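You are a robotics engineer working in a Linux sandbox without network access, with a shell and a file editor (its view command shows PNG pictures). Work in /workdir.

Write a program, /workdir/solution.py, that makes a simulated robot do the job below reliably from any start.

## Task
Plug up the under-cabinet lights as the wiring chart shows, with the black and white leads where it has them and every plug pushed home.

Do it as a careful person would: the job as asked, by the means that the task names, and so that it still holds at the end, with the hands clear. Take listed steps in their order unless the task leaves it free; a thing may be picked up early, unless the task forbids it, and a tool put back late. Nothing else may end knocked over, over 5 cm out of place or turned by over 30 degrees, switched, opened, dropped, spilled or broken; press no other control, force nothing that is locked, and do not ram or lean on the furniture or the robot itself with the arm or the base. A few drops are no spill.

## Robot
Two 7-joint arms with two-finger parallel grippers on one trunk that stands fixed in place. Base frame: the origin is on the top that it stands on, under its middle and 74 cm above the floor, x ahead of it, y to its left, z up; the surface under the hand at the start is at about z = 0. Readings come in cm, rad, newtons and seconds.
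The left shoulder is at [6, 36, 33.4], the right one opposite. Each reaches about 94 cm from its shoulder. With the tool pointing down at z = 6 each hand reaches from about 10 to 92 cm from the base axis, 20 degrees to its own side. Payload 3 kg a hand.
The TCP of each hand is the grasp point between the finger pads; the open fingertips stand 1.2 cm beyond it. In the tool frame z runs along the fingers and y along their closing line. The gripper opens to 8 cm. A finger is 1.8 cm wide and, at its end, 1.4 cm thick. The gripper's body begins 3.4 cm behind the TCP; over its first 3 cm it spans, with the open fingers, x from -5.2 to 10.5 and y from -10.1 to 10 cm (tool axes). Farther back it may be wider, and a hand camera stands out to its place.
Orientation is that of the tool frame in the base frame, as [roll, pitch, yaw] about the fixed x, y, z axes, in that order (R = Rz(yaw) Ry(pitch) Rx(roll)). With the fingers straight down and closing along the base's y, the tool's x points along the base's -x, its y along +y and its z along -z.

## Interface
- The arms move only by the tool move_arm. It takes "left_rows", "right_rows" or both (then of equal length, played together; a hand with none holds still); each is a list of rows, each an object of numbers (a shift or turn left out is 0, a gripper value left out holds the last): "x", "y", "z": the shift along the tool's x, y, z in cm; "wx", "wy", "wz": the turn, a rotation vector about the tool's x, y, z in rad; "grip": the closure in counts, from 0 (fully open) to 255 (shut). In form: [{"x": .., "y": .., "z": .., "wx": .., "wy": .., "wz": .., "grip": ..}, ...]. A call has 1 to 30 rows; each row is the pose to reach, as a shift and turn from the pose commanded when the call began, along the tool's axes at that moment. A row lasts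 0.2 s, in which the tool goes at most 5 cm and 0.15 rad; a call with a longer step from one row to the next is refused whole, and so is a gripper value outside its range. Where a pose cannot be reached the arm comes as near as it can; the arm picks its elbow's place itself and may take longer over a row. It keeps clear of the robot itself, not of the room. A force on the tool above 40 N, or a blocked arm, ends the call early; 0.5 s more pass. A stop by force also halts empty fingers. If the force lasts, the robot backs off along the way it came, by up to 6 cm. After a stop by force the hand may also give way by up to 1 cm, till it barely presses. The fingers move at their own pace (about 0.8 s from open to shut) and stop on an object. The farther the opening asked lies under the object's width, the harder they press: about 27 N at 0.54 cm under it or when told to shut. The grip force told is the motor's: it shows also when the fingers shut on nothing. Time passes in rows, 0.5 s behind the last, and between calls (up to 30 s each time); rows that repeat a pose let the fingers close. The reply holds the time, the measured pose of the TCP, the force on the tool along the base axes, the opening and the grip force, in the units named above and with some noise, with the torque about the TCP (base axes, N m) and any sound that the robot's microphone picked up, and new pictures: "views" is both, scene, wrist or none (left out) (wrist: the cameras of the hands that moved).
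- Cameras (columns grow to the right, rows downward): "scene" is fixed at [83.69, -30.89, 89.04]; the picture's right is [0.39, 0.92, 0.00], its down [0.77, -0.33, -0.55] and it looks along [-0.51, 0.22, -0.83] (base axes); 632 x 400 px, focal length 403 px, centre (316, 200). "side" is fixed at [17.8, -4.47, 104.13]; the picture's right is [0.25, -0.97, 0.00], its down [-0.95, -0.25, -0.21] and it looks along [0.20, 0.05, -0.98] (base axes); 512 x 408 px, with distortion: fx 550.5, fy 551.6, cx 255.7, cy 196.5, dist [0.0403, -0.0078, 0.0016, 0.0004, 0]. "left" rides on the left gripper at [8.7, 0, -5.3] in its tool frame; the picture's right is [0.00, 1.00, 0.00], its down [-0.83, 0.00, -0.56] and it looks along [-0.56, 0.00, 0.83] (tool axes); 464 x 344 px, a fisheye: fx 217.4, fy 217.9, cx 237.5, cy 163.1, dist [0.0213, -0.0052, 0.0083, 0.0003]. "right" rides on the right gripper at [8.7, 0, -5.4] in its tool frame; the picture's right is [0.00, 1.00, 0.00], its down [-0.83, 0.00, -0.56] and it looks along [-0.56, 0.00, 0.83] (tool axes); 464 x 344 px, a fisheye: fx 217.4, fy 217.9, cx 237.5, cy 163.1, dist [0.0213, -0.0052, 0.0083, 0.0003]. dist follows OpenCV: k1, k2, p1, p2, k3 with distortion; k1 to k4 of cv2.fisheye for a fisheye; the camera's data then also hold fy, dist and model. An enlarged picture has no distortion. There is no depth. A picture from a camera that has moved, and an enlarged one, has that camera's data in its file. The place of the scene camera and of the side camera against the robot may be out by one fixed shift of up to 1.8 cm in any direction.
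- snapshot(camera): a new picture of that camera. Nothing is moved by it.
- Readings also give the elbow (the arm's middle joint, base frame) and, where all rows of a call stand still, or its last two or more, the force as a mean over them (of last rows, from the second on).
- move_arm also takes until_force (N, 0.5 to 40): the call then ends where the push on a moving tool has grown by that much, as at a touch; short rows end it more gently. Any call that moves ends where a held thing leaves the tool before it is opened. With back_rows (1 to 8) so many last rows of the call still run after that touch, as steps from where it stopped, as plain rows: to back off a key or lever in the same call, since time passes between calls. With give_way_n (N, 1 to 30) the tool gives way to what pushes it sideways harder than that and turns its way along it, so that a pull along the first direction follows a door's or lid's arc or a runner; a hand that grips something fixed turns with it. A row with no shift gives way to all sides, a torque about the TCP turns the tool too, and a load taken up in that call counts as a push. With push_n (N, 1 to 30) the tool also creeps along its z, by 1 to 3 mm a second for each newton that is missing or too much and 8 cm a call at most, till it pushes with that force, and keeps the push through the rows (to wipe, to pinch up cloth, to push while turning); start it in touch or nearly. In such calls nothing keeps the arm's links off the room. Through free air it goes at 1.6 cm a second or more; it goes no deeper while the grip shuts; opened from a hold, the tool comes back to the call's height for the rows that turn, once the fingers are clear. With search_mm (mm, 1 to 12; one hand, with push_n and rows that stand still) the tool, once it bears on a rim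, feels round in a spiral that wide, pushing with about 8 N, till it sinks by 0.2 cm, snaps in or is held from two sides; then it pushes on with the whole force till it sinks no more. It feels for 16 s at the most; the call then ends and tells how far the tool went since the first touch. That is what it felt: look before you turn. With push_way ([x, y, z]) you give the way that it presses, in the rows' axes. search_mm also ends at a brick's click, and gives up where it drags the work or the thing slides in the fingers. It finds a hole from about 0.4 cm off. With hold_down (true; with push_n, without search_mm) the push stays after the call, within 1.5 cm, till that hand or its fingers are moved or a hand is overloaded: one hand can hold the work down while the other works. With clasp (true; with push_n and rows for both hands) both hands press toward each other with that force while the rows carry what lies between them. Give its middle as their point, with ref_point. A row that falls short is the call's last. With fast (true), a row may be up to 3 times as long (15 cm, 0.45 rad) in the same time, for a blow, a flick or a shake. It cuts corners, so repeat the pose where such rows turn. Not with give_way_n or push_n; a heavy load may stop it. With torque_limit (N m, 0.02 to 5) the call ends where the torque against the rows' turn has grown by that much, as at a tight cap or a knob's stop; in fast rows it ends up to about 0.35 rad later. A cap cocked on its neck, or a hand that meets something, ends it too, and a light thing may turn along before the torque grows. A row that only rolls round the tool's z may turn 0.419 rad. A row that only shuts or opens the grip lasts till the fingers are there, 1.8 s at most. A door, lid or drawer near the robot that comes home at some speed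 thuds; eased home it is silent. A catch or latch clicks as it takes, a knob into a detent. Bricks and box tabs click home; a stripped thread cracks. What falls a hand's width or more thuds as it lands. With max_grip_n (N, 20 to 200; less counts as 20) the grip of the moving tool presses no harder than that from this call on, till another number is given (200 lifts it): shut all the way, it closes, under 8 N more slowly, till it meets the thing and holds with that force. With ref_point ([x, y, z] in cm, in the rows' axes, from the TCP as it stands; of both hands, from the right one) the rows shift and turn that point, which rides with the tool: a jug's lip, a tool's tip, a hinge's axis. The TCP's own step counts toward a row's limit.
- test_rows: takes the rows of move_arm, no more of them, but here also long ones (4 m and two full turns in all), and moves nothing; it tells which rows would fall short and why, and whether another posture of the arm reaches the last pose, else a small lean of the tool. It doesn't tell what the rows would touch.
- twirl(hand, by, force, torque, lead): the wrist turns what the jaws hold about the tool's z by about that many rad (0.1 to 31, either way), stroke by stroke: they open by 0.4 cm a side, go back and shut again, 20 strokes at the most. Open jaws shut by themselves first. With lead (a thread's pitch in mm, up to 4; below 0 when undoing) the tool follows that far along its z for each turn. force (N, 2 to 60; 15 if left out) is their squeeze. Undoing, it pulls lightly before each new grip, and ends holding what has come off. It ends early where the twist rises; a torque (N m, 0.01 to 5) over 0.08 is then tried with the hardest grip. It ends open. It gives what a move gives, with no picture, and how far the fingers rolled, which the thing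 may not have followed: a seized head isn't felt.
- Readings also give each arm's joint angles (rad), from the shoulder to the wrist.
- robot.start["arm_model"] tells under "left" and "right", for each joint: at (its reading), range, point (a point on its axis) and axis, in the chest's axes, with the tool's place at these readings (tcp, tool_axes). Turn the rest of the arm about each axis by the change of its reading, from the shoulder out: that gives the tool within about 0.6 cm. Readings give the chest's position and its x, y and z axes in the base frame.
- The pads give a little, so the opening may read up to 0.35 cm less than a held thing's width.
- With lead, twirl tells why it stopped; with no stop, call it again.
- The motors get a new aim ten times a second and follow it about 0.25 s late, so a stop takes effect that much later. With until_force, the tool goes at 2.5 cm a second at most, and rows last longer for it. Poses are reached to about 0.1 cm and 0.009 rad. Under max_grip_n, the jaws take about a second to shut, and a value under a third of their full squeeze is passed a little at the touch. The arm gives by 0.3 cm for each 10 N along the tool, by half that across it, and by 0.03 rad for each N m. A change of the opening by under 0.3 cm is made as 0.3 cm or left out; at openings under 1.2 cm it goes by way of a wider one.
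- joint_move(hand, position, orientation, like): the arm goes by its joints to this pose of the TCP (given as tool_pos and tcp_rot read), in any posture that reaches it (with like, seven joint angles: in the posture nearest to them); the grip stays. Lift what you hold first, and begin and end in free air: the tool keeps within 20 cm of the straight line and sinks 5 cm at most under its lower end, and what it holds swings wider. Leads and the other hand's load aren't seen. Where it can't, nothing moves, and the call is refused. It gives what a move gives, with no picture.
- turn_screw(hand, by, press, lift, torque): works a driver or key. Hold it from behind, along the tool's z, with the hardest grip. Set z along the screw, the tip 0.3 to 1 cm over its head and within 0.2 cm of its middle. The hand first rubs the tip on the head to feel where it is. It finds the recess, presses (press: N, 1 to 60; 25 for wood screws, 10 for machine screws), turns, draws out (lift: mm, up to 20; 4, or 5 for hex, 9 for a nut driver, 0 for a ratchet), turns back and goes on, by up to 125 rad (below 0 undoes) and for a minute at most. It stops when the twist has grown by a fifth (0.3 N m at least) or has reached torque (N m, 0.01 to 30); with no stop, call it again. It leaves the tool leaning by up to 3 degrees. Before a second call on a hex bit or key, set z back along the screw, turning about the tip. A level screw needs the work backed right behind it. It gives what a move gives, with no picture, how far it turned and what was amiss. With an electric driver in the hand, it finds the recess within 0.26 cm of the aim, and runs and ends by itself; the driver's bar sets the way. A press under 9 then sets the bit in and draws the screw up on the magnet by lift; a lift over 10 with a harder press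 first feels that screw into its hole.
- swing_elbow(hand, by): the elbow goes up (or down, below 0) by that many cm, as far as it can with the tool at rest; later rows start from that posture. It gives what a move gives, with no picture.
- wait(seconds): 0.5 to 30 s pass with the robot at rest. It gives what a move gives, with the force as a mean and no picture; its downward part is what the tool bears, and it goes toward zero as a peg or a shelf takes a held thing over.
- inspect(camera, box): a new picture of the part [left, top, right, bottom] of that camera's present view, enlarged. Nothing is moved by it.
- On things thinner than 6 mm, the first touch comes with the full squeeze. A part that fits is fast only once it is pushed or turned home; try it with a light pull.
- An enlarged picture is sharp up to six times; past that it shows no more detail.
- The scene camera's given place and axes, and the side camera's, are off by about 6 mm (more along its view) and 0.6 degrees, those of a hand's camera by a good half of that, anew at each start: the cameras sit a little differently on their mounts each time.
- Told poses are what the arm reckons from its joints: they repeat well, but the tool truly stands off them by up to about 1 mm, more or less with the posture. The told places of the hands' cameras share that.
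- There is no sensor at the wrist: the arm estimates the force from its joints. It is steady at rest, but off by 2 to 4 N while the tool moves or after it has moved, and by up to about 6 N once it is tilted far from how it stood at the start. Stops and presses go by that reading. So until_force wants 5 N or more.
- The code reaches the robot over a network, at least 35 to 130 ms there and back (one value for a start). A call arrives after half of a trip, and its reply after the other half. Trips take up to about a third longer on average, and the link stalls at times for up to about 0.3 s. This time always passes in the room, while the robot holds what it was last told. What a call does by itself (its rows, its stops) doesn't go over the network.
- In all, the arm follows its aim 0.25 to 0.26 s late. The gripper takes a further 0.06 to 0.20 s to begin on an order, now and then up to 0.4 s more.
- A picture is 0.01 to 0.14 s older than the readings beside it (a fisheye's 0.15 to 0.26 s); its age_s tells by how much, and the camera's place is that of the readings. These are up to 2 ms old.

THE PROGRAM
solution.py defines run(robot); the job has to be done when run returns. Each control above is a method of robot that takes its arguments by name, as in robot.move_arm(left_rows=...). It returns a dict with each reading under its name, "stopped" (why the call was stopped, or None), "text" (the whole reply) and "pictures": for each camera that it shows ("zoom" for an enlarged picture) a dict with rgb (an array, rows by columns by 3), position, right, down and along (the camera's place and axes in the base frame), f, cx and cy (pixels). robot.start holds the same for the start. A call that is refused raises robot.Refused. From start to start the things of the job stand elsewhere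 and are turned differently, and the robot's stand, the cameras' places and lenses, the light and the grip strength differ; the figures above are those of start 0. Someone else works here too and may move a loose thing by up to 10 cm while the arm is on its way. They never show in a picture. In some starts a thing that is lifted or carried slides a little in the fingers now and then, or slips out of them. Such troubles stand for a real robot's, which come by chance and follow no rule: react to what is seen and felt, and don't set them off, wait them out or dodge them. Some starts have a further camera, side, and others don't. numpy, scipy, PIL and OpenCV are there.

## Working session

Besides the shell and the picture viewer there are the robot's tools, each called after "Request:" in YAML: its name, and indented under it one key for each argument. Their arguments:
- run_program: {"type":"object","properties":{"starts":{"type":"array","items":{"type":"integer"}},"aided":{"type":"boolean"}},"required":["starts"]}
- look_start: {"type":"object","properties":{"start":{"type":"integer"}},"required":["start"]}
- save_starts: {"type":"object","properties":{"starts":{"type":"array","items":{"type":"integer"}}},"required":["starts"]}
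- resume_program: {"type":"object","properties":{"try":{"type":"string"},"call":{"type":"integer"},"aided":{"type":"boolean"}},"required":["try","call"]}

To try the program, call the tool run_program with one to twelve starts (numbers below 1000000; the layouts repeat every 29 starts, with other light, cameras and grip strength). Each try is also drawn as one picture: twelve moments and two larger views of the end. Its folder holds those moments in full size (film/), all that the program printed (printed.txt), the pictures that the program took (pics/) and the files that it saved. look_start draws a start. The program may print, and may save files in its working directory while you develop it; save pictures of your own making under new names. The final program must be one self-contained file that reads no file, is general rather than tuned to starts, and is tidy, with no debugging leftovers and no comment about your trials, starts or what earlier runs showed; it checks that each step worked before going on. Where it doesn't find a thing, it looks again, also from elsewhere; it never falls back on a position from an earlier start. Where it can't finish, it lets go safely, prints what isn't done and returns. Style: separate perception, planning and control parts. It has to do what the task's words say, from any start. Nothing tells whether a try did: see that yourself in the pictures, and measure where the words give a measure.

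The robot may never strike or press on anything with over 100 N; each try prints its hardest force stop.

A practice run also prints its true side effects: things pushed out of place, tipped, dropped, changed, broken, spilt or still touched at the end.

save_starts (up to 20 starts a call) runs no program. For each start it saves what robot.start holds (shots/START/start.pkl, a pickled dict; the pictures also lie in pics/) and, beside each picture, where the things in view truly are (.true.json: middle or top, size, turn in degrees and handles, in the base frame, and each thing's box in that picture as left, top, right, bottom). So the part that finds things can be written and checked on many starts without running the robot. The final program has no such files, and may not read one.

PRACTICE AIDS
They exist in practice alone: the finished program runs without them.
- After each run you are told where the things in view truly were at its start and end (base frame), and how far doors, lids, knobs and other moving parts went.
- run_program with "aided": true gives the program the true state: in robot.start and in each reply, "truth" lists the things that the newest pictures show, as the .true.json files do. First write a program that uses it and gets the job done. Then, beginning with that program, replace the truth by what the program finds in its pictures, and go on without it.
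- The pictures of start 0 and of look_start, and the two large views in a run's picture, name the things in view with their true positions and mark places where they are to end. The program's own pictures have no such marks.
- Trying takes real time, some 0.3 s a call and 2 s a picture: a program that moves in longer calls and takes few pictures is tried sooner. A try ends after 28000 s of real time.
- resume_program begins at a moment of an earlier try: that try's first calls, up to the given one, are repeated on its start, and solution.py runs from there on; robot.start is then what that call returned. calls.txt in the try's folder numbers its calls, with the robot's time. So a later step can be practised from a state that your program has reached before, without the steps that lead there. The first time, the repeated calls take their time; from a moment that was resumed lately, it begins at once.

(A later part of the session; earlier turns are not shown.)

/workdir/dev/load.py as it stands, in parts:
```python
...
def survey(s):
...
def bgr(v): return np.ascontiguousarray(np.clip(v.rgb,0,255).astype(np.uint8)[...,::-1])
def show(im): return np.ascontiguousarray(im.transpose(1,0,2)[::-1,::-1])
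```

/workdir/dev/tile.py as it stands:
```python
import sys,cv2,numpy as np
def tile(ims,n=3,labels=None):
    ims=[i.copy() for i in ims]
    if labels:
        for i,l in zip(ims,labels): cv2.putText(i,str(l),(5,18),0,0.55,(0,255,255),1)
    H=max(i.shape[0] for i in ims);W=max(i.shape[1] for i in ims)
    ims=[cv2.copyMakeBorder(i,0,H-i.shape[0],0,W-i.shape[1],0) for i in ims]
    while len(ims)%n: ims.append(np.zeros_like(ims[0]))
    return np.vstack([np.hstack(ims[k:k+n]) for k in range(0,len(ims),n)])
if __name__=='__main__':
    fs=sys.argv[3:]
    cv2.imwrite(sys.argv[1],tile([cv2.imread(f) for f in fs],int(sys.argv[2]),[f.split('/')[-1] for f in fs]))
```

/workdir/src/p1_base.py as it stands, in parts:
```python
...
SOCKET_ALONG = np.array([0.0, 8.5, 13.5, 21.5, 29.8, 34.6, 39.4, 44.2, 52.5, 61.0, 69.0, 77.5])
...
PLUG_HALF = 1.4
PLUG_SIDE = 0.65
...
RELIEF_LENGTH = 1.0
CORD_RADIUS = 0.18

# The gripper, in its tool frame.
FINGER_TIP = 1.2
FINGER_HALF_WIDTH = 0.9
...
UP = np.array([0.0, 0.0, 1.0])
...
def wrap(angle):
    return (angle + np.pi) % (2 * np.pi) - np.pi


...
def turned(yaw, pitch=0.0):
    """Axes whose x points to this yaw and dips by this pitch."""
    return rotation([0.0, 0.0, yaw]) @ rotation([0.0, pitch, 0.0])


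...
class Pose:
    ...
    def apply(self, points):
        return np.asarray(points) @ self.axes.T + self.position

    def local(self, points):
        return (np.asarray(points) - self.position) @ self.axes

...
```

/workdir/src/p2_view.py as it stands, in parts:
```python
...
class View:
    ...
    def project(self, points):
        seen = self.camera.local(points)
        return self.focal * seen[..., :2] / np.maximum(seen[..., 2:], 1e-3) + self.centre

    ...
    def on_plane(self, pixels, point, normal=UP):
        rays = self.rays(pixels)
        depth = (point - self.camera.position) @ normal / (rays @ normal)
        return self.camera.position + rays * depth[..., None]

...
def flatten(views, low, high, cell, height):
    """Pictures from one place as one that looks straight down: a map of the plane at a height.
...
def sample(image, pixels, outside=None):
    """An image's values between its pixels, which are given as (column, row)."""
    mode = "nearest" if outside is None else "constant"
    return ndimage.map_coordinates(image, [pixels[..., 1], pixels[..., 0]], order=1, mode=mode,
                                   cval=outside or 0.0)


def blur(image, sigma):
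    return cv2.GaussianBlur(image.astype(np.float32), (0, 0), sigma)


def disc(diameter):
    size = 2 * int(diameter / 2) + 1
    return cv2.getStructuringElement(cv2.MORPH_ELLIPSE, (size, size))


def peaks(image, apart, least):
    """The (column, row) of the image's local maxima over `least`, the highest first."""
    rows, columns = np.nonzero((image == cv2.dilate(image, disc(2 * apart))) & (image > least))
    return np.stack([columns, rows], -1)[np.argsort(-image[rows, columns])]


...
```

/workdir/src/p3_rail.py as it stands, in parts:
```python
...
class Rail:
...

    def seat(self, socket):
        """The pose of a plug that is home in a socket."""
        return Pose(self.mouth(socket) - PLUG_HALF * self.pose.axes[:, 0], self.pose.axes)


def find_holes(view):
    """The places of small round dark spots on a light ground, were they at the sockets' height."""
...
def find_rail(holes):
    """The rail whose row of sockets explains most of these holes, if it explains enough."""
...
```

View /workdir/dev/t.png

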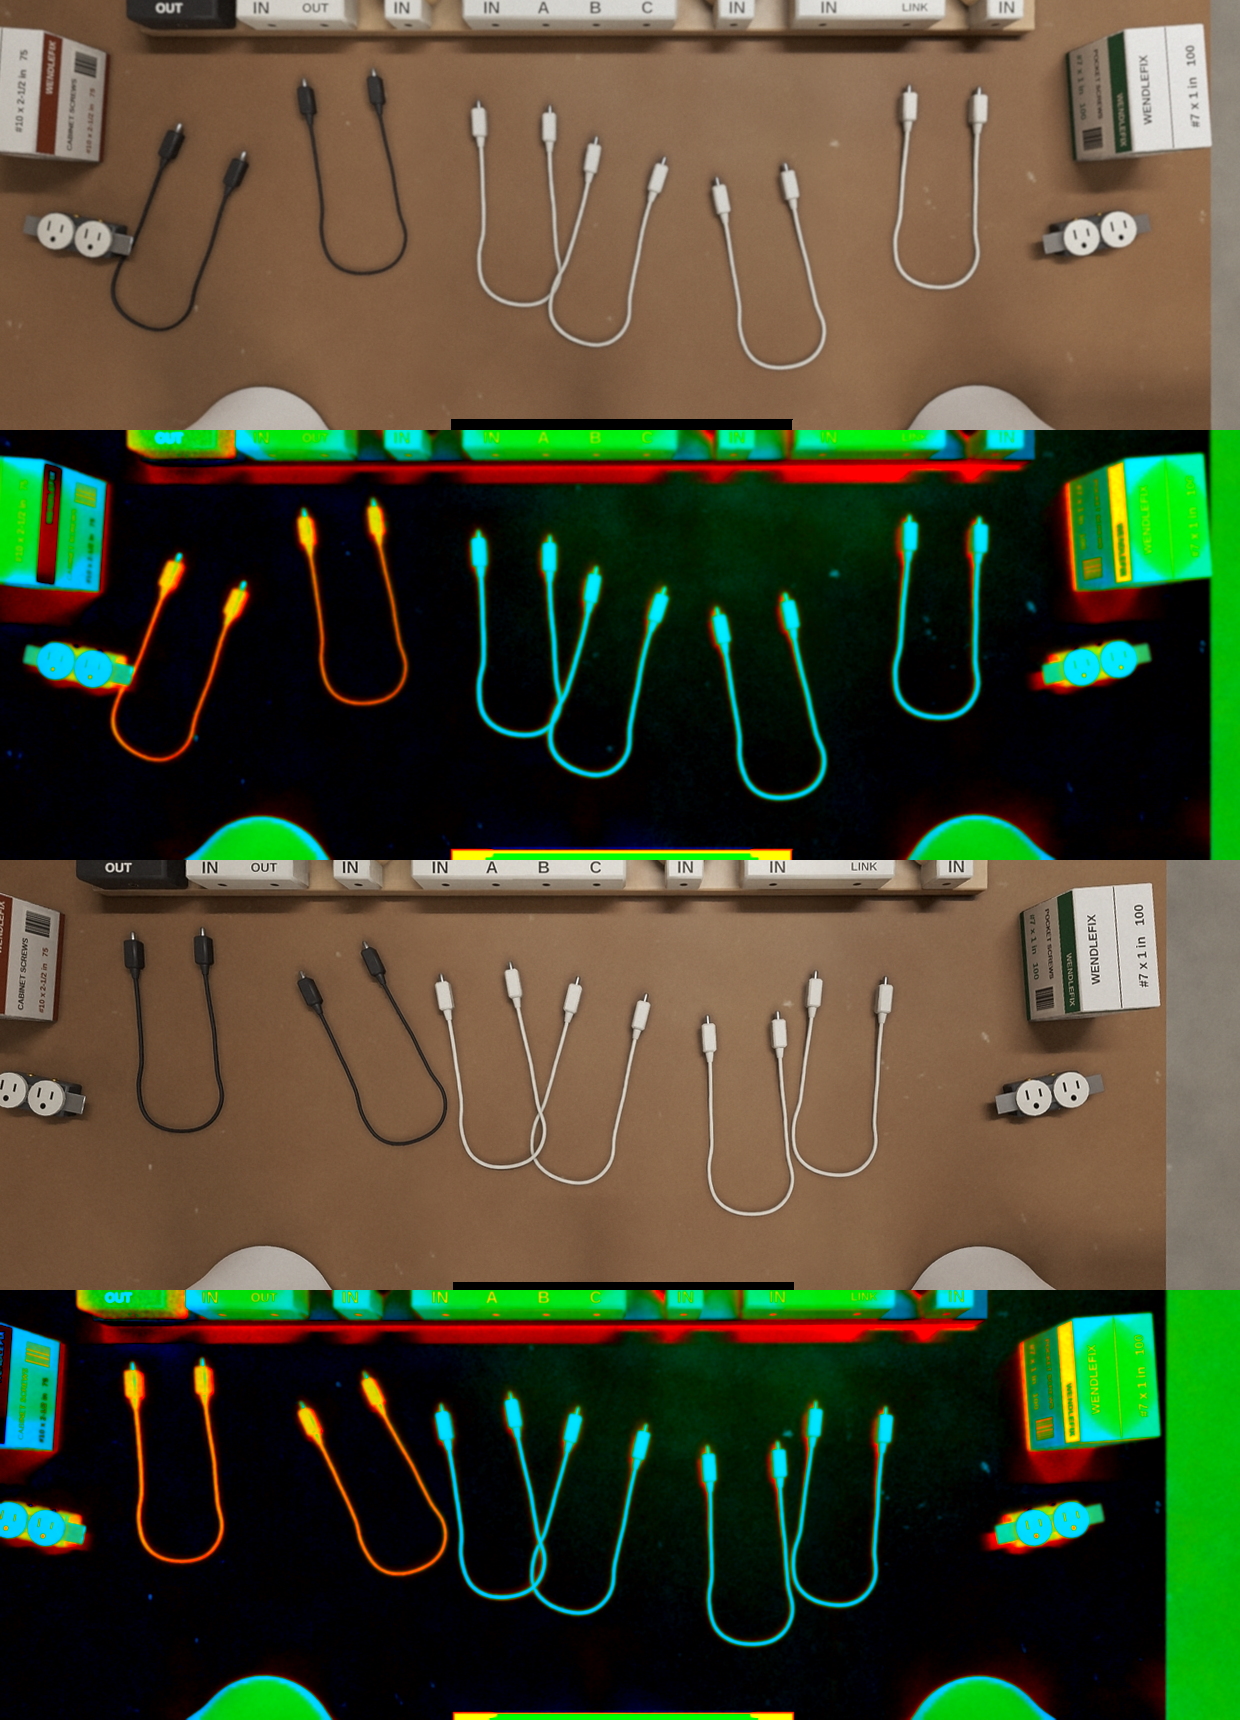

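```bash
cd /workdir && cat > src/p4_table.py <<'E'
# ======================================================================================
# Perception: the leads on the table
# ======================================================================================

@dataclass
class Plug:
    """A plug's frame has its origin in the middle of the body and x along the pin."""
    colour: str
    pose: Pose
    socket: int = None
    doubt: float = 0.0

    @property
    def yaw(self):
        return np.arctan2(self.pose.axes[1, 0], self.pose.axes[0, 0])

    def distance(self, other):
        tail = [-PLUG_HALF, 0.0, 0.0]
        return np.linalg.norm(self.pose.apply([tail, [PLUG_HALF, 0.0, 0.0]])
                              - other.apply([tail, [PLUG_HALF, 0.0, 0.0]]), axis=1).mean()


@dataclass
class Lead:
    plugs: tuple
    cord: np.ndarray
    cost: float

    @property
    def colour(self):
        return self.plugs[0].colour


class TableMap:
    """A flattened view of the table, and how sure it is that a pixel shows a white thing, a black
    thing or anything but the table. The table is told by its tint, which shadows keep."""

    def __init__(self, views, low, high, cell):
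        self.view, self.cell = flatten(views, low, high, cell, PLUG_SIDE), cell
        self.seen = cv2.erode(np.uint8(self.view.rgb.max(-1) > 0), disc(5)) > 0
        light = np.log(blur(self.view.rgb, 0.8) + 8.0)
        tint = blur(light[..., 0] - light[..., 2], 0.7)
        table_tint = np.percentile(tint[self.seen], 60)
        bare = self.seen & (np.abs(tint - table_tint) < 0.3 * table_tint)
        table = self.spread(light, bare)
        pale = 1 - tint / np.maximum(table[..., 0] - table[..., 2], 0.1)
        self.thing = np.clip(np.abs(pale) / 0.35 - 0.3, 0, 1) * self.seen
        contrast = light - table
        self.colour = {"white": np.clip(contrast[..., 2] / 0.65, 0, 1) * self.thing,
                       "black": np.clip(-contrast[..., 0] / 0.65, 0, 1) * (0.5 + 0.5 * self.thing) * self.seen}
        solid = cv2.morphologyEx(np.uint8(self.thing > 0.6), cv2.MORPH_CLOSE, disc(0.35 / cell))
        self.bulky = cv2.morphologyEx(solid, cv2.MORPH_OPEN, disc(3.1 / cell)) > 0

    def spread(self, image, known):
        """The mean of the known pixels round each pixel."""
        size = image.shape[1::-1]
        coarse = tuple(max(int(side * self.cell), 2) for side in size)
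        total, weight = [blur(cv2.resize(np.float32(part), coarse, interpolation=cv2.INTER_AREA), 3.0)
                         for part in (image * known[..., None], known)]
        mean = (total + 0.01 * np.median(image[known], 0)) / (weight[..., None] + 0.01)
        return cv2.resize(np.float32(mean), size)

    def at(self, image, points, outside=0.0):
        return sample(np.float32(image), self.view.project(points), outside)


def plug_kernel(yaw, cell):
    """Weights that answer to a plug's body: set within it, against beside it and at its shoulders."""
    reach = int(2.8 / cell)
    x, y = np.meshgrid(*2 * [np.arange(-reach, reach + 1) * cell])
    along, across = np.abs(x * np.cos(yaw) + y * np.sin(yaw)), np.abs(y * np.cos(yaw) - x * np.sin(yaw))

    def patch(middle_along, half_along, middle_across, half_across):
        weights = (np.clip((half_along - np.abs(along - middle_along)) / cell + 0.5, 0, 1)
                   * np.clip((half_across - np.abs(across - middle_across)) / cell + 0.5, 0, 1))
        return weights / weights.sum()

    return np.float32(0.4 * patch(0.0, 1.3, 0.0, 0.3) + 0.6 * patch(0.0, 1.3, 0.45, 0.15)
                      - 0.3 * patch(0.0, 1.3, 1.1, 0.25) - 0.4 * patch(2.1, 0.4, 0.7, 0.25))


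def find_plugs(table, colour, rail):
    """What may be loose plugs of a colour, each once for either way that it may point."""
    image = np.float32(table.colour[colour] * (0.2 + 0.8 * table.thing))
    yaws = np.arange(36) * np.pi / 36
    scores = np.stack([cv2.filter2D(image, -1, plug_kernel(yaw, table.cell)) for yaw in yaws])
    score, plugs = scores.max(0) * ~table.bulky, []
    for column, row in peaks(score, 0.9 / table.cell, 0.45)[:24]:
        middle = table.view.on_plane([column, row], PLUG_SIDE * UP)
        if rail.covers(middle):
            continue
        for yaw in yaws[scores[:, row, column].argmax()] + np.array([0.0, np.pi]):
            pose = Pose(middle, turned(yaw))
            ahead = np.outer(np.linspace(2.7, 4.2, 8), [1.0, 0.0, 0.0])
            cord_ahead = table.at(table.colour[colour], pose.apply(ahead)).mean()
            doubt = 12 * max(0.8 - score[row, column], 0.0) + 2 * cord_ahead
            plugs.append(Plug(colour, pose, doubt=doubt))
    return plugs


def cord_end(table, plug):
    """Where a plug's cord begins in the map, in cm, and the way that it runs from there."""
    base, behind = table.view.project(plug.pose.apply([[-1.7, 0.0, 0.0], [-2.7, 0.0, 0.0]])) * table.cell
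    return base, np.arctan2(*(behind - base)[::-1])


def follow_cord(table, plug, others):
    """Follow a plug's cord by a beam search over smooth curves. Gives, for each of the other plugs
    that such a curve runs into after about a lead's length, the best curve and its cost."""
    step, turns = 0.5, np.array([-0.4, -0.27, -0.17, -0.1, -0.04, 0.0, 0.04, 0.1, 0.17, 0.27, 0.4])
    own = table.colour[plug.colour]
    hidden = np.maximum(0.6 * table.thing, 0.7 * ~table.seen)
    targets, target_ways = map(np.array, zip(*(cord_end(table, other) for other in others)))

    def value(image, places):
        pixels = np.clip(np.round(places / table.cell).astype(int), 0, np.array(image.shape[::-1]) - 1)
        return image[pixels[:, 1], pixels[:, 0]]

    place, way = cord_end(table, plug)
    places, ways, bends, costs = place[None], np.array([way]), np.zeros(1), np.zeros(1)
    trail, found = [], {}
    for length in np.arange(step, CORD_LENGTH + 7, step):
        parents, turn = np.repeat(np.arange(len(places)), len(turns)), np.tile(turns, len(places))
        ways = ways[parents] + turn
        forward = np.stack([np.cos(ways), np.sin(ways)], -1)
        places, side = places[parents] + step * forward, 0.5 * forward[:, ::-1] * [1.0, -1.0]
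        ridge = ((value(own, places) + value(own, places - step / 2 * forward)) / 2
                 - 0.35 * np.minimum(value(own, places + side), value(own, places - side)))
        support = np.minimum(np.maximum(ridge / 0.85, value(hidden, places)), 1.0)
        costs = costs[parents] + 2.5 * step * (1 - support) + 2 * turn ** 2 + 6 * (turn - bends[parents]) ** 2
        order = np.argsort(costs)
        cells = np.round(np.column_stack([places / 0.2, ways / 0.15])[order]) @ [1.0, 2e3, 4e6]
        kept = order[np.sort(np.unique(cells, return_index=True)[1])[:300]]
        places, ways, bends, costs = places[kept], ways[kept], turn[kept], costs[kept]
        trail.append((places, parents[kept]))
        if costs[0] > 6 + 0.4 * length:
            break
        if length > CORD_LENGTH - 7:
            misses = (np.sum((places[:, None] - targets) ** 2, -1) / 0.4 ** 2
                      + (wrap(ways[:, None] + np.pi - target_ways) / 0.35) ** 2)
            totals = costs[:, None] + misses + ((length - CORD_LENGTH) / 1.8) ** 2
            for other, state in enumerate(totals.argmin(0)):
                if totals[state, other] < found.get(other, [WORST_LEAD])[0]:
                    found[other] = totals[state, other], len(trail), state

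    def curve(count, state):
        points = []
        for step_places, step_parents in trail[count - 1::-1]:
            points.append(step_places[state])
            state = step_parents[state]
        return table.view.on_plane(np.array(points[::-1]) / table.cell, CORD_RADIUS * UP)

    return [Lead((plug, others[other]), curve(count, state), cost)
            for other, (cost, count, state) in found.items()]


def surprise(plugs, earlier):
    """How unlikely it is that two plugs belong together, by where the leads lay before or, if that
    isn't known, by whether the plugs lie side by side."""
    def moved(distance):
        return 4 * distance / (distance + 1.5)

    first, second = plugs
    if not earlier:
        return 2 * moved(abs(first.pose.local(second.pose.position)[0]) + 4 * abs(wrap(first.yaw - second.yaw)))
    return min(moved(first.distance(one.pose)) + moved(second.distance(other.pose))
               for lead in earlier for one, other in (lead.plugs, lead.plugs[::-1]))


def best_leads(leads, count):
    """The best set of at most so many leads of which no two claim the same plug, and its worth."""
    best = 0.0, []
    for index, lead in enumerate(leads if count else []):
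        if count * (WORST_LEAD - lead.cost) <= best[0]:
            break
        free = [other for other in leads[index + 1:]
                if all(np.linalg.norm(one.pose.position - two.pose.position) > 1.0
                       for one in lead.plugs for two in other.plugs)]
        worth, rest = best_leads(free, count - 1)
        if worth + WORST_LEAD - lead.cost > best[0]:
            best = worth + WORST_LEAD - lead.cost, [lead] + rest
    return best


def find_leads(table, colour, count, rail, seated, earlier):
    """The leads of a colour, given the plugs that are in sockets and the leads as they lay before."""
    loose = [plug for plug in find_plugs(table, colour, rail)
             if all(np.linalg.norm(table.view.project(plug.pose.position)
                                   - table.view.project(other.pose.position)) * table.cell > 1.0
                    for other in seated)]
    plugs = [plug for plug in seated if plug.colour == colour] + loose
    earlier = [lead for lead in earlier if lead.colour == colour]
    leads = [lead for index, plug in enumerate(plugs[:-1])
             for lead in follow_cord(table, plug, plugs[index + 1:])]
    for lead in leads:
        lead.cost += surprise(lead.plugs, earlier) + sum(plug.doubt for plug in lead.plugs)
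    return best_leads(sorted(leads, key=lambda lead: lead.cost), count)[1]


E
python3 - <<'E'
s=open('/workdir/src/p1_base.py').read()
s=s.replace("CORD_RADIUS = 0.18\n","CORD_RADIUS = 0.18\nCORD_LENGTH = 37.5\nWORST_LEAD = 45.0\n")
open('/workdir/src/p1_base.py','w').write(s)
s=open('/workdir/src/p3_rail.py').read()
s=s.replace('''    def seat(self''','''    def covers(self, point):
        x, y, _ = self.pose.local(point)
        return x > -1.0 and -SOCKET_ALONG[-1] - 6.0 < y < 7.0

    def seat(self''')
open('/workdir/src/p3_rail.py','w').write(s)
E
cat >> dev/load.py <<'E'
def draw_leads(table,leads,extra=()):
    im=bgr(table.view); P=lambda p: np.round(table.view.project(p)).astype(np.int32)
    cols=[(0,0,255),(0,255,0),(255,0,0),(0,255,255),(255,0,255),(255,255,0),(0,128,255)]
    for p in extra: cv2.circle(im,tuple(P(p.pose.position).tolist()),2,(0,0,0),-1)
    for l,c in zip(leads,cols):
        cv2.polylines(im,[P(l.cord)],False,c,1)
        for p in l.plugs: cv2.polylines(im,[P(p.pose.apply([[-1.4,.65,0],[1.4,.65,0],[2.4,0,0],[1.4,-.65,0],[-1.4,-.65,0]]))],True,c,1)
    return show(im)
E
cat > dev/t_leads.py <<'E'
exec(open('/workdir/dev/load.py').read())
ims=[]
for s in map(int,sys.argv[1:]):
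    V=survey(s); rail=find_rail(np.vstack([find_holes(v) for side in ('left','right') for v in V['rail',side]]))
    for side in ('left','right'):
        t=time.time(); table=TableMap(V['top',side],np.array([9.,-62]),np.array([52.,62]),0.1); t1=time.time()
        leads=find_leads(table,'black',2,rail,[],[])+find_leads(table,'white',4,rail,[],[]); t2=time.time()
        c=find_plugs(table,'black',rail)+find_plugs(table,'white',rail)
        T=[x for x in V['truth'] if 'plug' in x['name']]; P=[p for l in leads for p in l.plugs]
        e=[]
        for x in T:
            p=min(P,key=lambda p:np.linalg.norm(p.pose.position-x['centre'])); e.append([np.linalg.norm((p.pose.position-x['centre'])[:2]),abs(np.degrees(wrap(p.yaw-np.radians(x['yaw']+90))))])
        print(s,side,len(c)//2,len(leads),'cost',np.array([l.cost for l in leads]).round(0),'len',np.array([len(l.cord)/2 for l in leads]),'sep',max(abs(np.linalg.norm(l.plugs[0].pose.position-l.plugs[1].pose.position)-7) for l in leads).round(1),'err',np.max(e,0),'%.1f %.1f'%(t1-t,t2-t1))
        if side=='left': ims.append(draw_leads(table,leads,c))
cv2.imwrite('dev/t.png',np.vstack(ims[:4]))
E
python3 -W ignore dev/t_leads.py 5 0 1 2 3 4 6 7 8 9 10 11 12 13
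```

```text
5 left 15 6 cost [ 6. 10.  3.  4.  5.  7.] len [37.  37.5 37.5 37.5 38.  38. ] sep 0.2 err [0.22 3.  ] 0.3 2.7
5 right 18 6 cost [ 9. 12.  2.  3.  4.  7.] len [37.  37.5 38.  37.5 37.5 37.5] sep 0.2 err [0.22 3.  ] 0.3 3.0
0 left 23 6 cost [4. 5. 3. 3. 3. 6.] len [37.5 37.5 37.5 37.5 38.  38. ] sep 0.1 err [0.82 3.  ] 0.3 4.0
0 right 17 6 cost [5. 8. 3. 3. 3. 4.] len [37.5 37.5 37.  38.  38.  38. ] sep 0.0 err [0.32 3.  ] 0.3 3.1
1 left 22 6 cost [21. 25.  2.  3.  3.  5.] len [32.5 31.5 37.5 38.  38.  38. ] sep 3.1 err [0.36 3.  ] 0.3 3.5
1 right 21 6 cost [7. 7. 3. 3. 4. 6.] len [37.5 38.  38.  37.5 37.5 38. ] sep 0.1 err [0.32 4.  ] 0.3 3.5
2 left 16 6 cost [3. 6. 2. 3. 3. 6.] len [37.5 37.5 37.5 38.  37.  38. ] sep 0.1 err [0.54 3.  ] 0.3 2.7
2 right 17 6 cost [4. 7. 3. 3. 3. 5.] len [37.5 38.  37.5 38.  36.5 37.5] sep 0.0 err [0.22 3.  ] 0.2 2.8
3 left 20 6 cost [7. 8. 3. 4. 6. 6.] len [37.  37.5 37.  38.  37.5 37.5] sep 0.1 err [0.22 2.  ] 0.2 2.7
3 right 19 6 cost [3. 5. 3. 3. 6. 6.] len [37.5 37.  37.5 38.  37.5 37.5] sep 0.2 err [0.4 2. ] 0.2 2.7
4 left 20 6 cost [3. 6. 2. 3. 3. 5.] len [37.  37.  37.5 38.  38.  38. ] sep 0.1 err [0.36 1.  ] 0.2 2.8
4 right 20 6 cost [5. 7. 2. 2. 2. 4.] len [37.  37.5 37.5 37.5 38.  38. ] sep 0.1 err [0.22 1.  ] 0.2 2.5
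6 left 18 6 cost [3. 5. 2. 3. 5. 5.] len [37.5 37.5 37.5 37.5 37.5 37.5] sep 0.1 err [0.36 7.  ] 0.2 2.6
6 right 18 6 cost [ 5. 12.  2.  3.  5.  7.] len [37.5 37.5 37.5 38.  37.5 38. ] sep 0.2 err [ 0.3 13. ] 0.2 2.6
7 left 22 6 cost [3. 4. 2. 2. 2. 3.] len [37.5 37.5 37.5 37.5 37.5 37.5] sep 0.0 err [0.32 2.  ] 0.2 2.9
7 right 20 6 cost [4. 5. 2. 2. 3. 3.] len [37.5 37.5 37.5 37.5 37.5 37.5] sep 0.1 err [0.54 2.  ] 0.2 2.8
8 left 21 6 cost [4. 4. 2. 3. 3. 5.] len [37.5 37.5 37.5 38.  38.  37.5] sep 0.2 err [0.22 3.  ] 0.2 2.8
8 right 17 6 cost [4. 6. 2. 2. 3. 5.] len [37.5 37.5 37.5 38.  38.  37.5] sep 0.3 err [0.67 3.  ] 0.2 2.5
9 left 17 6 cost [3. 5. 2. 3. 4. 5.] len [37.5 37.5 37.5 37.5 37.5 37.5] sep 0.1 err [0.32 4.  ] 0.2 2.5
9 right 16 6 cost [ 5. 11.  2.  3.  3.  5.] len [37.5 37.5 37.5 37.5 37.5 37.5] sep 0.1 err [0.28 3.  ] 0.2 2.4
10 left 16 6 cost [4. 6. 2. 3. 3. 5.] len [37.5 37.5 38.  37.5 38.  37.5] sep 0.1 err [0.45 2.  ] 0.2 2.5
10 right 17 6 cost [3. 4. 2. 3. 3. 5.] len [37.5 37.5 37.5 37.5 37.5 37.5] sep 0.1 err [0.22 2.  ] 0.2 2.4
11 left 15 6 cost [8. 8. 2. 5. 5. 5.] len [37.5 37.  37.5 37.5 37.5 38. ] sep 0.1 err [0.22 3.  ] 0.2 2.5
11 right 16 6 cost [6. 7. 3. 3. 5. 6.] len [37.  37.5 38.  38.  38.  37.5] sep 0.1 err [0.54 3.  ] 0.2 2.6
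12 left 19 6 cost [4. 5. 2. 3. 4. 4.] len [37.5 37.  37.5 38.  37.5 37.5] sep 0.1 err [0.42 2.  ] 0.2 2.7
12 right 19 6 cost [6. 8. 3. 3. 4. 4.] len [37.5 37.5 38.  37.5 37.5 37.5] sep 0.1 err [0.4 4. ] 0.2 2.8
13 left 16 6 cost [3. 4. 3. 4. 4. 6.] len [37.5 37.5 37.5 38.  37.5 38. ] sep 0.1 err [0.41 5.  ] 0.2 2.5
13 right 16 6 cost [4. 4. 3. 3. 4. 6.] len [37.5 37.5 37.5 38.  37.5 37.5] sep 0.1 err [0.36 5.  ] 0.2 2.5
```

View /workdir/dev/t.png

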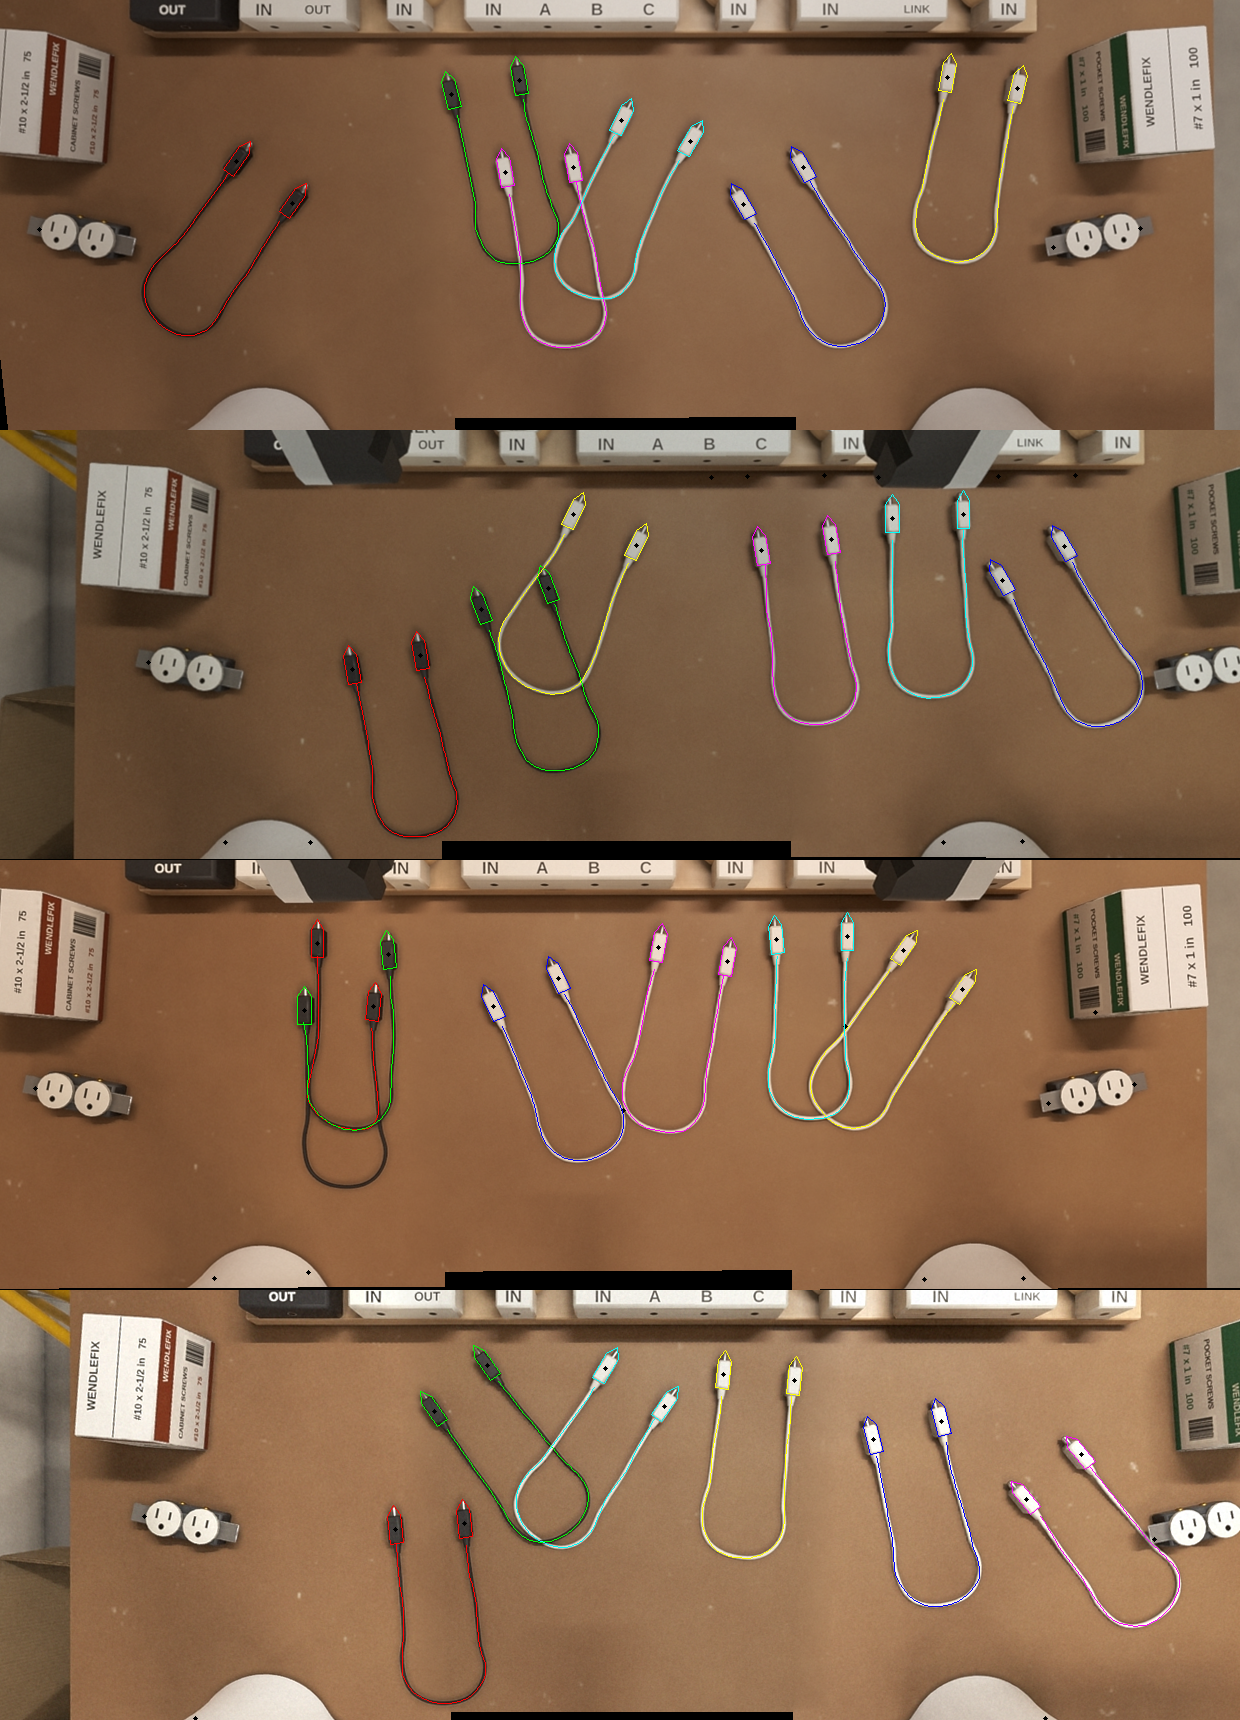

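```bash
cd /workdir && python3 - <<'E'
s=open('src/p4_table.py').read()
s=s.replace('''        order = np.argsort(costs)
        cells = np.round(np.column_stack([places / 0.2, ways / 0.15])[order]) @ [1.0, 2e3, 4e6]
        kept = order[np.sort(np.unique(cells, return_index=True)[1])[:300]]
''','''        kept = varied(np.column_stack([places, ways]), costs)
''')
s=s.replace('''def follow_cord(''','''def varied(states, costs):
    """The indices of the cheapest states (x, y, way), the best first, with few that are alike."""
    def cheapest(indices, size):
        cells = np.round(states[indices] / size) @ [1.0, 2e3, 4e6]
        return np.sort(np.unique(cells, return_index=True)[1])

    order = np.argsort(costs)
    distinct = order[cheapest(order, [0.2, 0.2, 0.15])]
    return distinct[np.union1d(np.arange(len(distinct))[:100], cheapest(distinct, [0.4, 0.4, 0.35])[:250])]


def follow_cord(''')
s=s.replace("/ 1.8) ** 2","/ 1.4) ** 2")
open('src/p4_table.py','w').write(s)
E
python3 -W ignore dev/t_leads.py 1 6 11 13 5 0 2 3 | cut -c1-150
```

```text
1 left 22 6 cost [12. 13.  2.  3.  3.  5.] len [38.  37.5 37.5 38.  38.  38. ] sep 0.2 err [0.36 3.  ] 0.3 3.2
1 right 21 6 cost [7. 7. 3. 3. 4. 6.] len [37.5 38.  38.  37.5 37.5 38. ] sep 0.1 err [0.32 4.  ] 0.2 3.1
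6 left 18 6 cost [3. 5. 2. 3. 5. 5.] len [37.5 37.5 37.5 37.5 37.5 37.5] sep 0.1 err [0.36 7.  ] 0.2 2.8
6 right 18 6 cost [ 5. 12.  2.  3.  5.  8.] len [37.5 37.5 37.5 38.  37.5 38. ] sep 0.2 err [ 0.3 13. ] 0.2 2.8
11 left 15 6 cost [8. 9. 2. 5. 5. 6.] len [37.5 37.  37.5 37.5 37.5 38. ] sep 0.1 err [0.22 3.  ] 0.2 2.6
11 right 16 6 cost [6. 7. 3. 3. 5. 6.] len [37.  37.5 37.5 38.  38.  37.5] sep 0.1 err [0.54 3.  ] 0.2 2.7
13 left 16 6 cost [3. 4. 3. 4. 4. 6.] len [37.5 37.5 37.5 38.  37.5 38. ] sep 0.1 err [0.41 5.  ] 0.2 2.7
13 right 16 6 cost [4. 4. 3. 3. 4. 6.] len [37.5 37.5 37.5 38.  37.5 37.5] sep 0.1 err [0.36 5.  ] 0.2 2.6
5 left 15 6 cost [ 6. 10.  3.  4.  5.  7.] len [37.  37.5 37.5 37.5 38.  38. ] sep 0.2 err [0.22 3.  ] 0.2 2.5
5 right 18 6 cost [ 9. 12.  2.  3.  4.  7.] len [37.  37.5 38.  37.5 37.5 38. ] sep 0.2 err [0.22 3.  ] 0.2 2.7
0 left 23 6 cost [4. 5. 3. 3. 3. 6.] len [37.5 37.5 37.5 37.5 38.  38. ] sep 0.1 err [0.82 3.  ] 0.2 3.8
0 right 17 6 cost [5. 8. 3. 3. 3. 4.] len [37.5 37.5 37.  38.  38.  37.5] sep 0.0 err [0.32 3.  ] 0.2 3.0
2 left 16 6 cost [3. 6. 2. 3. 3. 6.] len [37.5 37.5 37.5 38.  37.  38. ] sep 0.1 err [0.54 3.  ] 0.2 2.7
2 right 17 6 cost [4. 7. 2. 3. 4. 5.] len [37.5 38.  37.5 38.  36.5 37.5] sep 0.0 err [0.22 3.  ] 0.2 2.6
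3 left 20 6 cost [7. 8. 3. 4. 6. 6.] len [37.  37.5 37.5 37.5 37.5 37.5] sep 0.1 err [0.22 2.  ] 0.2 2.9
3 right 19 6 cost [3. 5. 3. 4. 6. 6.] len [37.5 37.  37.5 38.  37.5 37.5] sep 0.2 err [0.4 2. ] 0.2 2.7
```

```bash
cd /workdir && ls runs/00[4-9]_start0/pics | head -120; cat runs/008_start0/calls.txt | cut -c1-160 | head -40
```

```text
runs/004_start0/pics:
000_left.json
000_left.png
000_right.json
000_right.png
000_scene.json
000_scene.png
000_side.json
000_side.png
004_zoom.json
004_zoom.png
005_zoom.json
005_zoom.png
007_zoom.json
007_zoom.png
010_zoom.json
010_zoom.png
014_zoom.json
014_zoom.png
017_zoom.json
017_zoom.png
021_zoom.json
021_zoom.png
024_zoom.json
024_zoom.png
028_zoom.json
028_zoom.png
031_zoom.json
031_zoom.png
035_zoom.json
035_zoom.png
039_zoom.json
039_zoom.png
042_zoom.json
042_zoom.png
046_zoom.json
046_zoom.png
050_zoom.json
050_zoom.png
053_zoom.json
053_zoom.png
058_zoom.json
058_zoom.png
062_zoom.json
062_zoom.png
065_zoom.json
065_zoom.png
069_zoom.json
069_zoom.png
072_zoom.json
072_zoom.png
076_zoom.json
076_zoom.png
079_zoom.json
079_zoom.png
083_zoom.json
083_zoom.png
087_zoom.json
087_zoom.png
090_zoom.json
090_zoom.png

runs/005_start0/pics:
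000_left.json
000_left.png
000_right.json
000_right.png
000_scene.json
000_scene.png
000_side.json
000_side.png
003_zoom.json
003_zoom.png
005_zoom.json
005_zoom.png
008_zoom.json
008_zoom.png
010_zoom.json
010_zoom.png
012_zoom.json
012_zoom.png
014_zoom.json
014_zoom.png
017_zoom.json
017_zoom.png
019_zoom.json
019_zoom.png
021_zoom.json
021_zoom.png
023_zoom.json
023_zoom.png
026_zoom.json
026_zoom.png
028_zoom.json
028_zoom.png
030_zoom.json
030_zoom.png
032_zoom.json
032_zoom.png
034_zoom.json
034_zoom.png
037_zoom.json
037_zoom.png
039_zoom.json
039_zoom.png
041_zoom.json
041_zoom.png
043_zoom.json
043_zoom.png
045_zoom.json
045_zoom.png
046_left.json
046_left.png

runs/006_start0/pics:
000_left.json
000_left.png
000_right.json
000_right.png
000_scene.json
1 1.6 s move_arm
2 3.8 s move_arm
3 5.5 s move_arm
4 5.6 s inspect
5 8.0 s move_arm
6 8.1 s inspect
7 10.1 s move_arm
8 10.2 s inspect
9 12.2 s move_arm
10 12.2 s inspect
11 14.0 s move_arm
12 16.7 s move_arm
13 16.8 s inspect
14 18.8 s move_arm
15 18.9 s inspect
16 20.9 s move_arm
17 21.0 s inspect
18 22.2 s move_arm
19 22.2 s inspect
20 24.4 s move_arm
21 25.2 s move_arm
22 25.3 s inspect
23 26.5 s move_arm
24 27.7 s move_arm
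25 28.9 s move_arm
26 30.0 s move_arm
27 31.2 s move_arm
28 32.4 s move_arm
29 33.6 s move_arm
30 34.8 s move_arm
31 35.9 s move_arm
32 37.1 s move_arm
33 37.2 s inspect
34 39.2 s move_arm
35 40.4 s move_arm
36 40.5 s inspect
37 42.0 s move_arm
38 42.1 s inspect
```

```bash
cd /workdir && ls runs/006_start0/pics/*zoom.png runs/008_start0/pics/*zoom.png runs/009_start0/pics/*zoom.png | xargs -n1 basename | tr '\n' ' '; P=runs/008_start0/pics; python3 dev/tile.py dev/t.png 3 $(ls $P/*zoom.png | head -9)
```

```text
005_zoom.png 007_zoom.png 009_zoom.png 012_zoom.png 015_zoom.png 018_zoom.png 020_zoom.png 022_zoom.png 024_zoom.png 032_zoom.png 035_zoom.png 037_zoom.png 027_zoom.png 040_zoom.png 043_zoom.png 045_zoom.png 079_zoom.png 083_zoom.png 
```

View /workdir/dev/t.png

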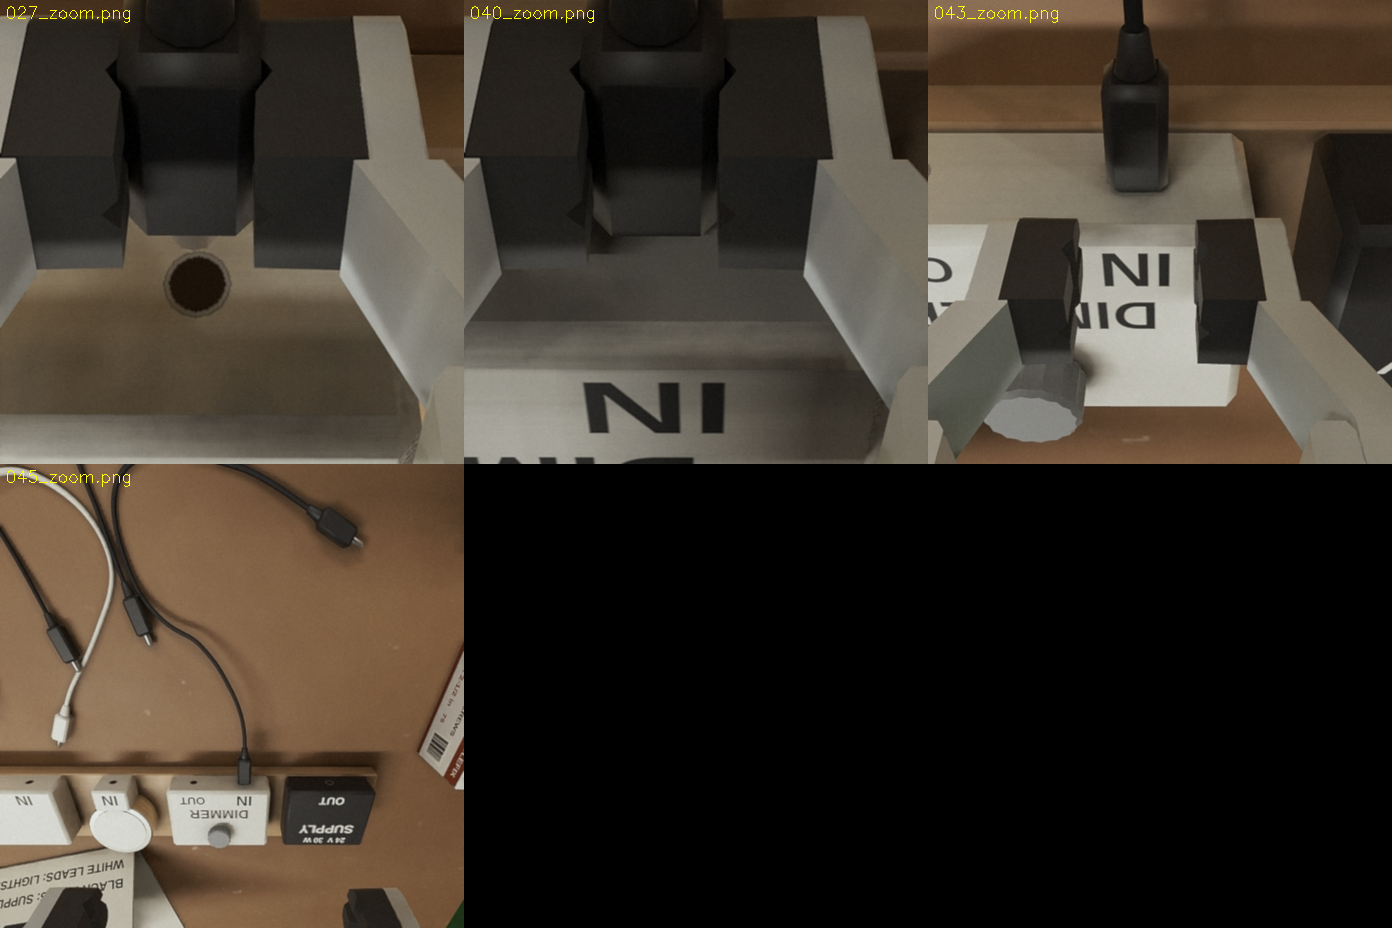

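```bash
cd /workdir && P=runs/006_start0/pics; python3 - <<'E'
import sys,cv2,numpy as np
sys.path.insert(0,'dev')
from tile import tile
P='runs/006_start0/pics/'
n=[5,7,9,12,15,18]
ims=[(255*(cv2.imread(P+'%03d_zoom.png'%k)/255.)**0.7).astype(np.uint8) for k in n]
cv2.imwrite('dev/t.png',tile(ims,3,n))
E
```

```text
(no output)
```

View /workdir/dev/t.png

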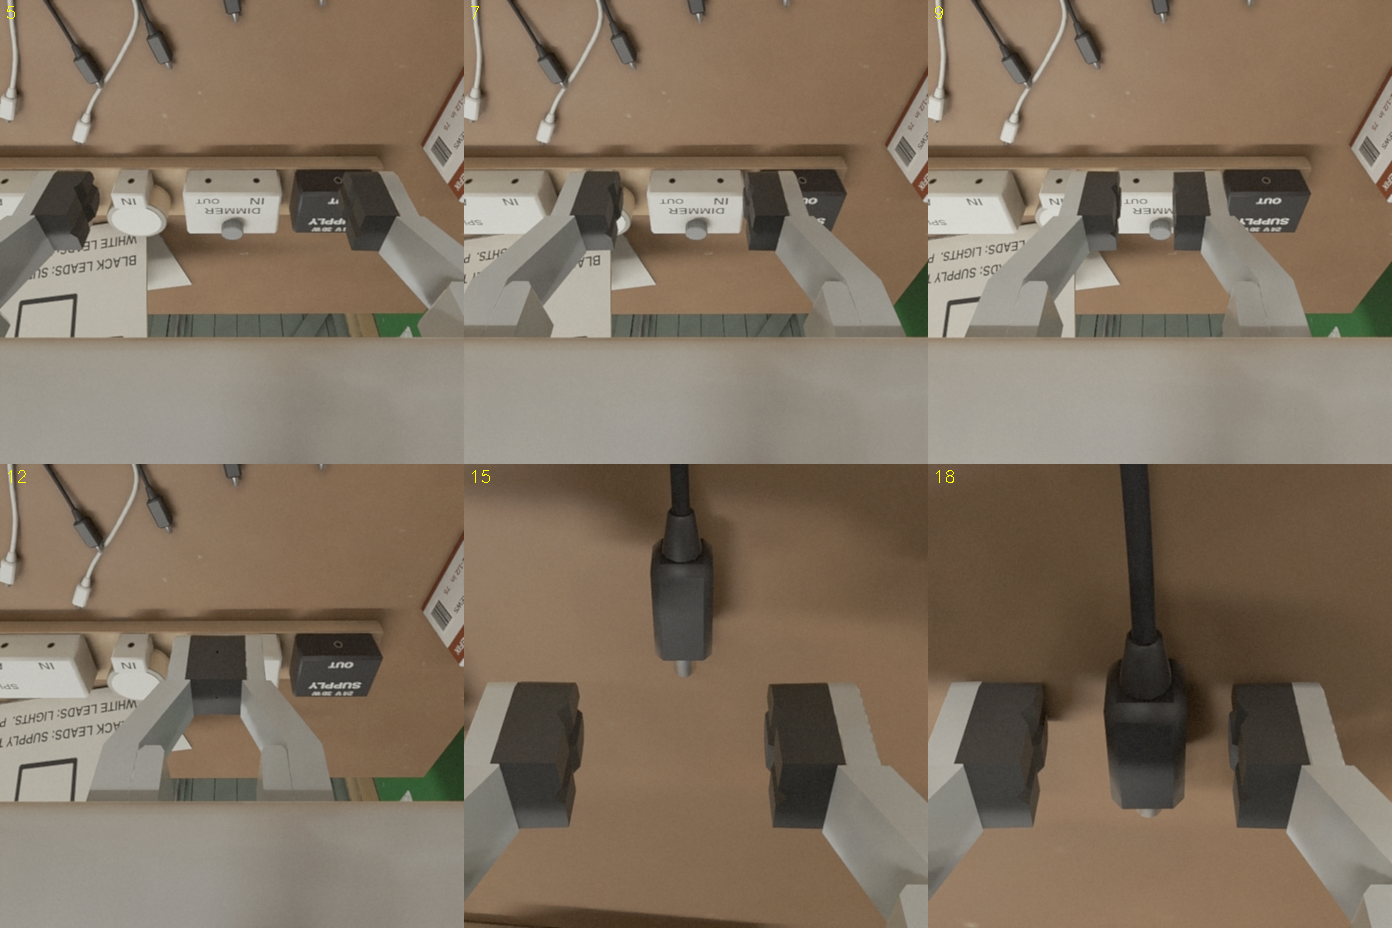

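```bash
cd /workdir && cat > dev/t_h.py <<'E'
exec(open('/workdir/dev/load.py').read())
ims=[]
for s,side,lo,hi in ((5,'right',[34.,-60],[58.,-20]),(9,'right',[34.,-60],[58.,-20]),(9,'left',[34.,20],[58.,60])):
    V=survey(s); lo=np.array(lo);hi=np.array(hi); zs=np.arange(0,10,0.2); C=[]
    for z in zs:
        a=flatten(V['top',side],lo,hi,0.1,z).rgb.mean(-1); b=flatten(V['rail',side],lo,hi,0.1,z).rgb.mean(-1); ok=(a>0)&(b>0)
        a=np.log(blur(a,1)+8);b=np.log(blur(b,1)+8);a-=blur(a,5);b-=blur(b,5)
        C.append(blur(a*b,8)/np.sqrt((blur(a*a,8)+1e-3)*(blur(b*b,8)+1e-3))*ok)
    C=np.array(C); H=zs[C.argmax(0)]; conf=C.max(0)
    im=cv2.applyColorMap((H*25).astype(np.uint8),cv2.COLORMAP_JET); im[conf<0.7]=0
    im=show(im); Hs=show(np.dstack([H,conf,H]))
    for r in range(20,im.shape[0],30):
        for c in range(15,im.shape[1],40):
            if Hs[r,c,1]>0.7: cv2.putText(im,'%.1f'%Hs[r,c,0],(c-12,r+4),0,0.4,(255,255,255) if Hs[r,c,0]<2.5 else (0,0,0),1)
    ims+=[show(bgr(flatten(V['top',side],lo,hi,0.1,6.))),show(bgr(flatten(V['rail',side],lo,hi,0.1,6.))),im]
cv2.imwrite('dev/t.png',tile(ims,3))
E
python3 -W ignore dev/t_h.py
```

```text
(no output)
```

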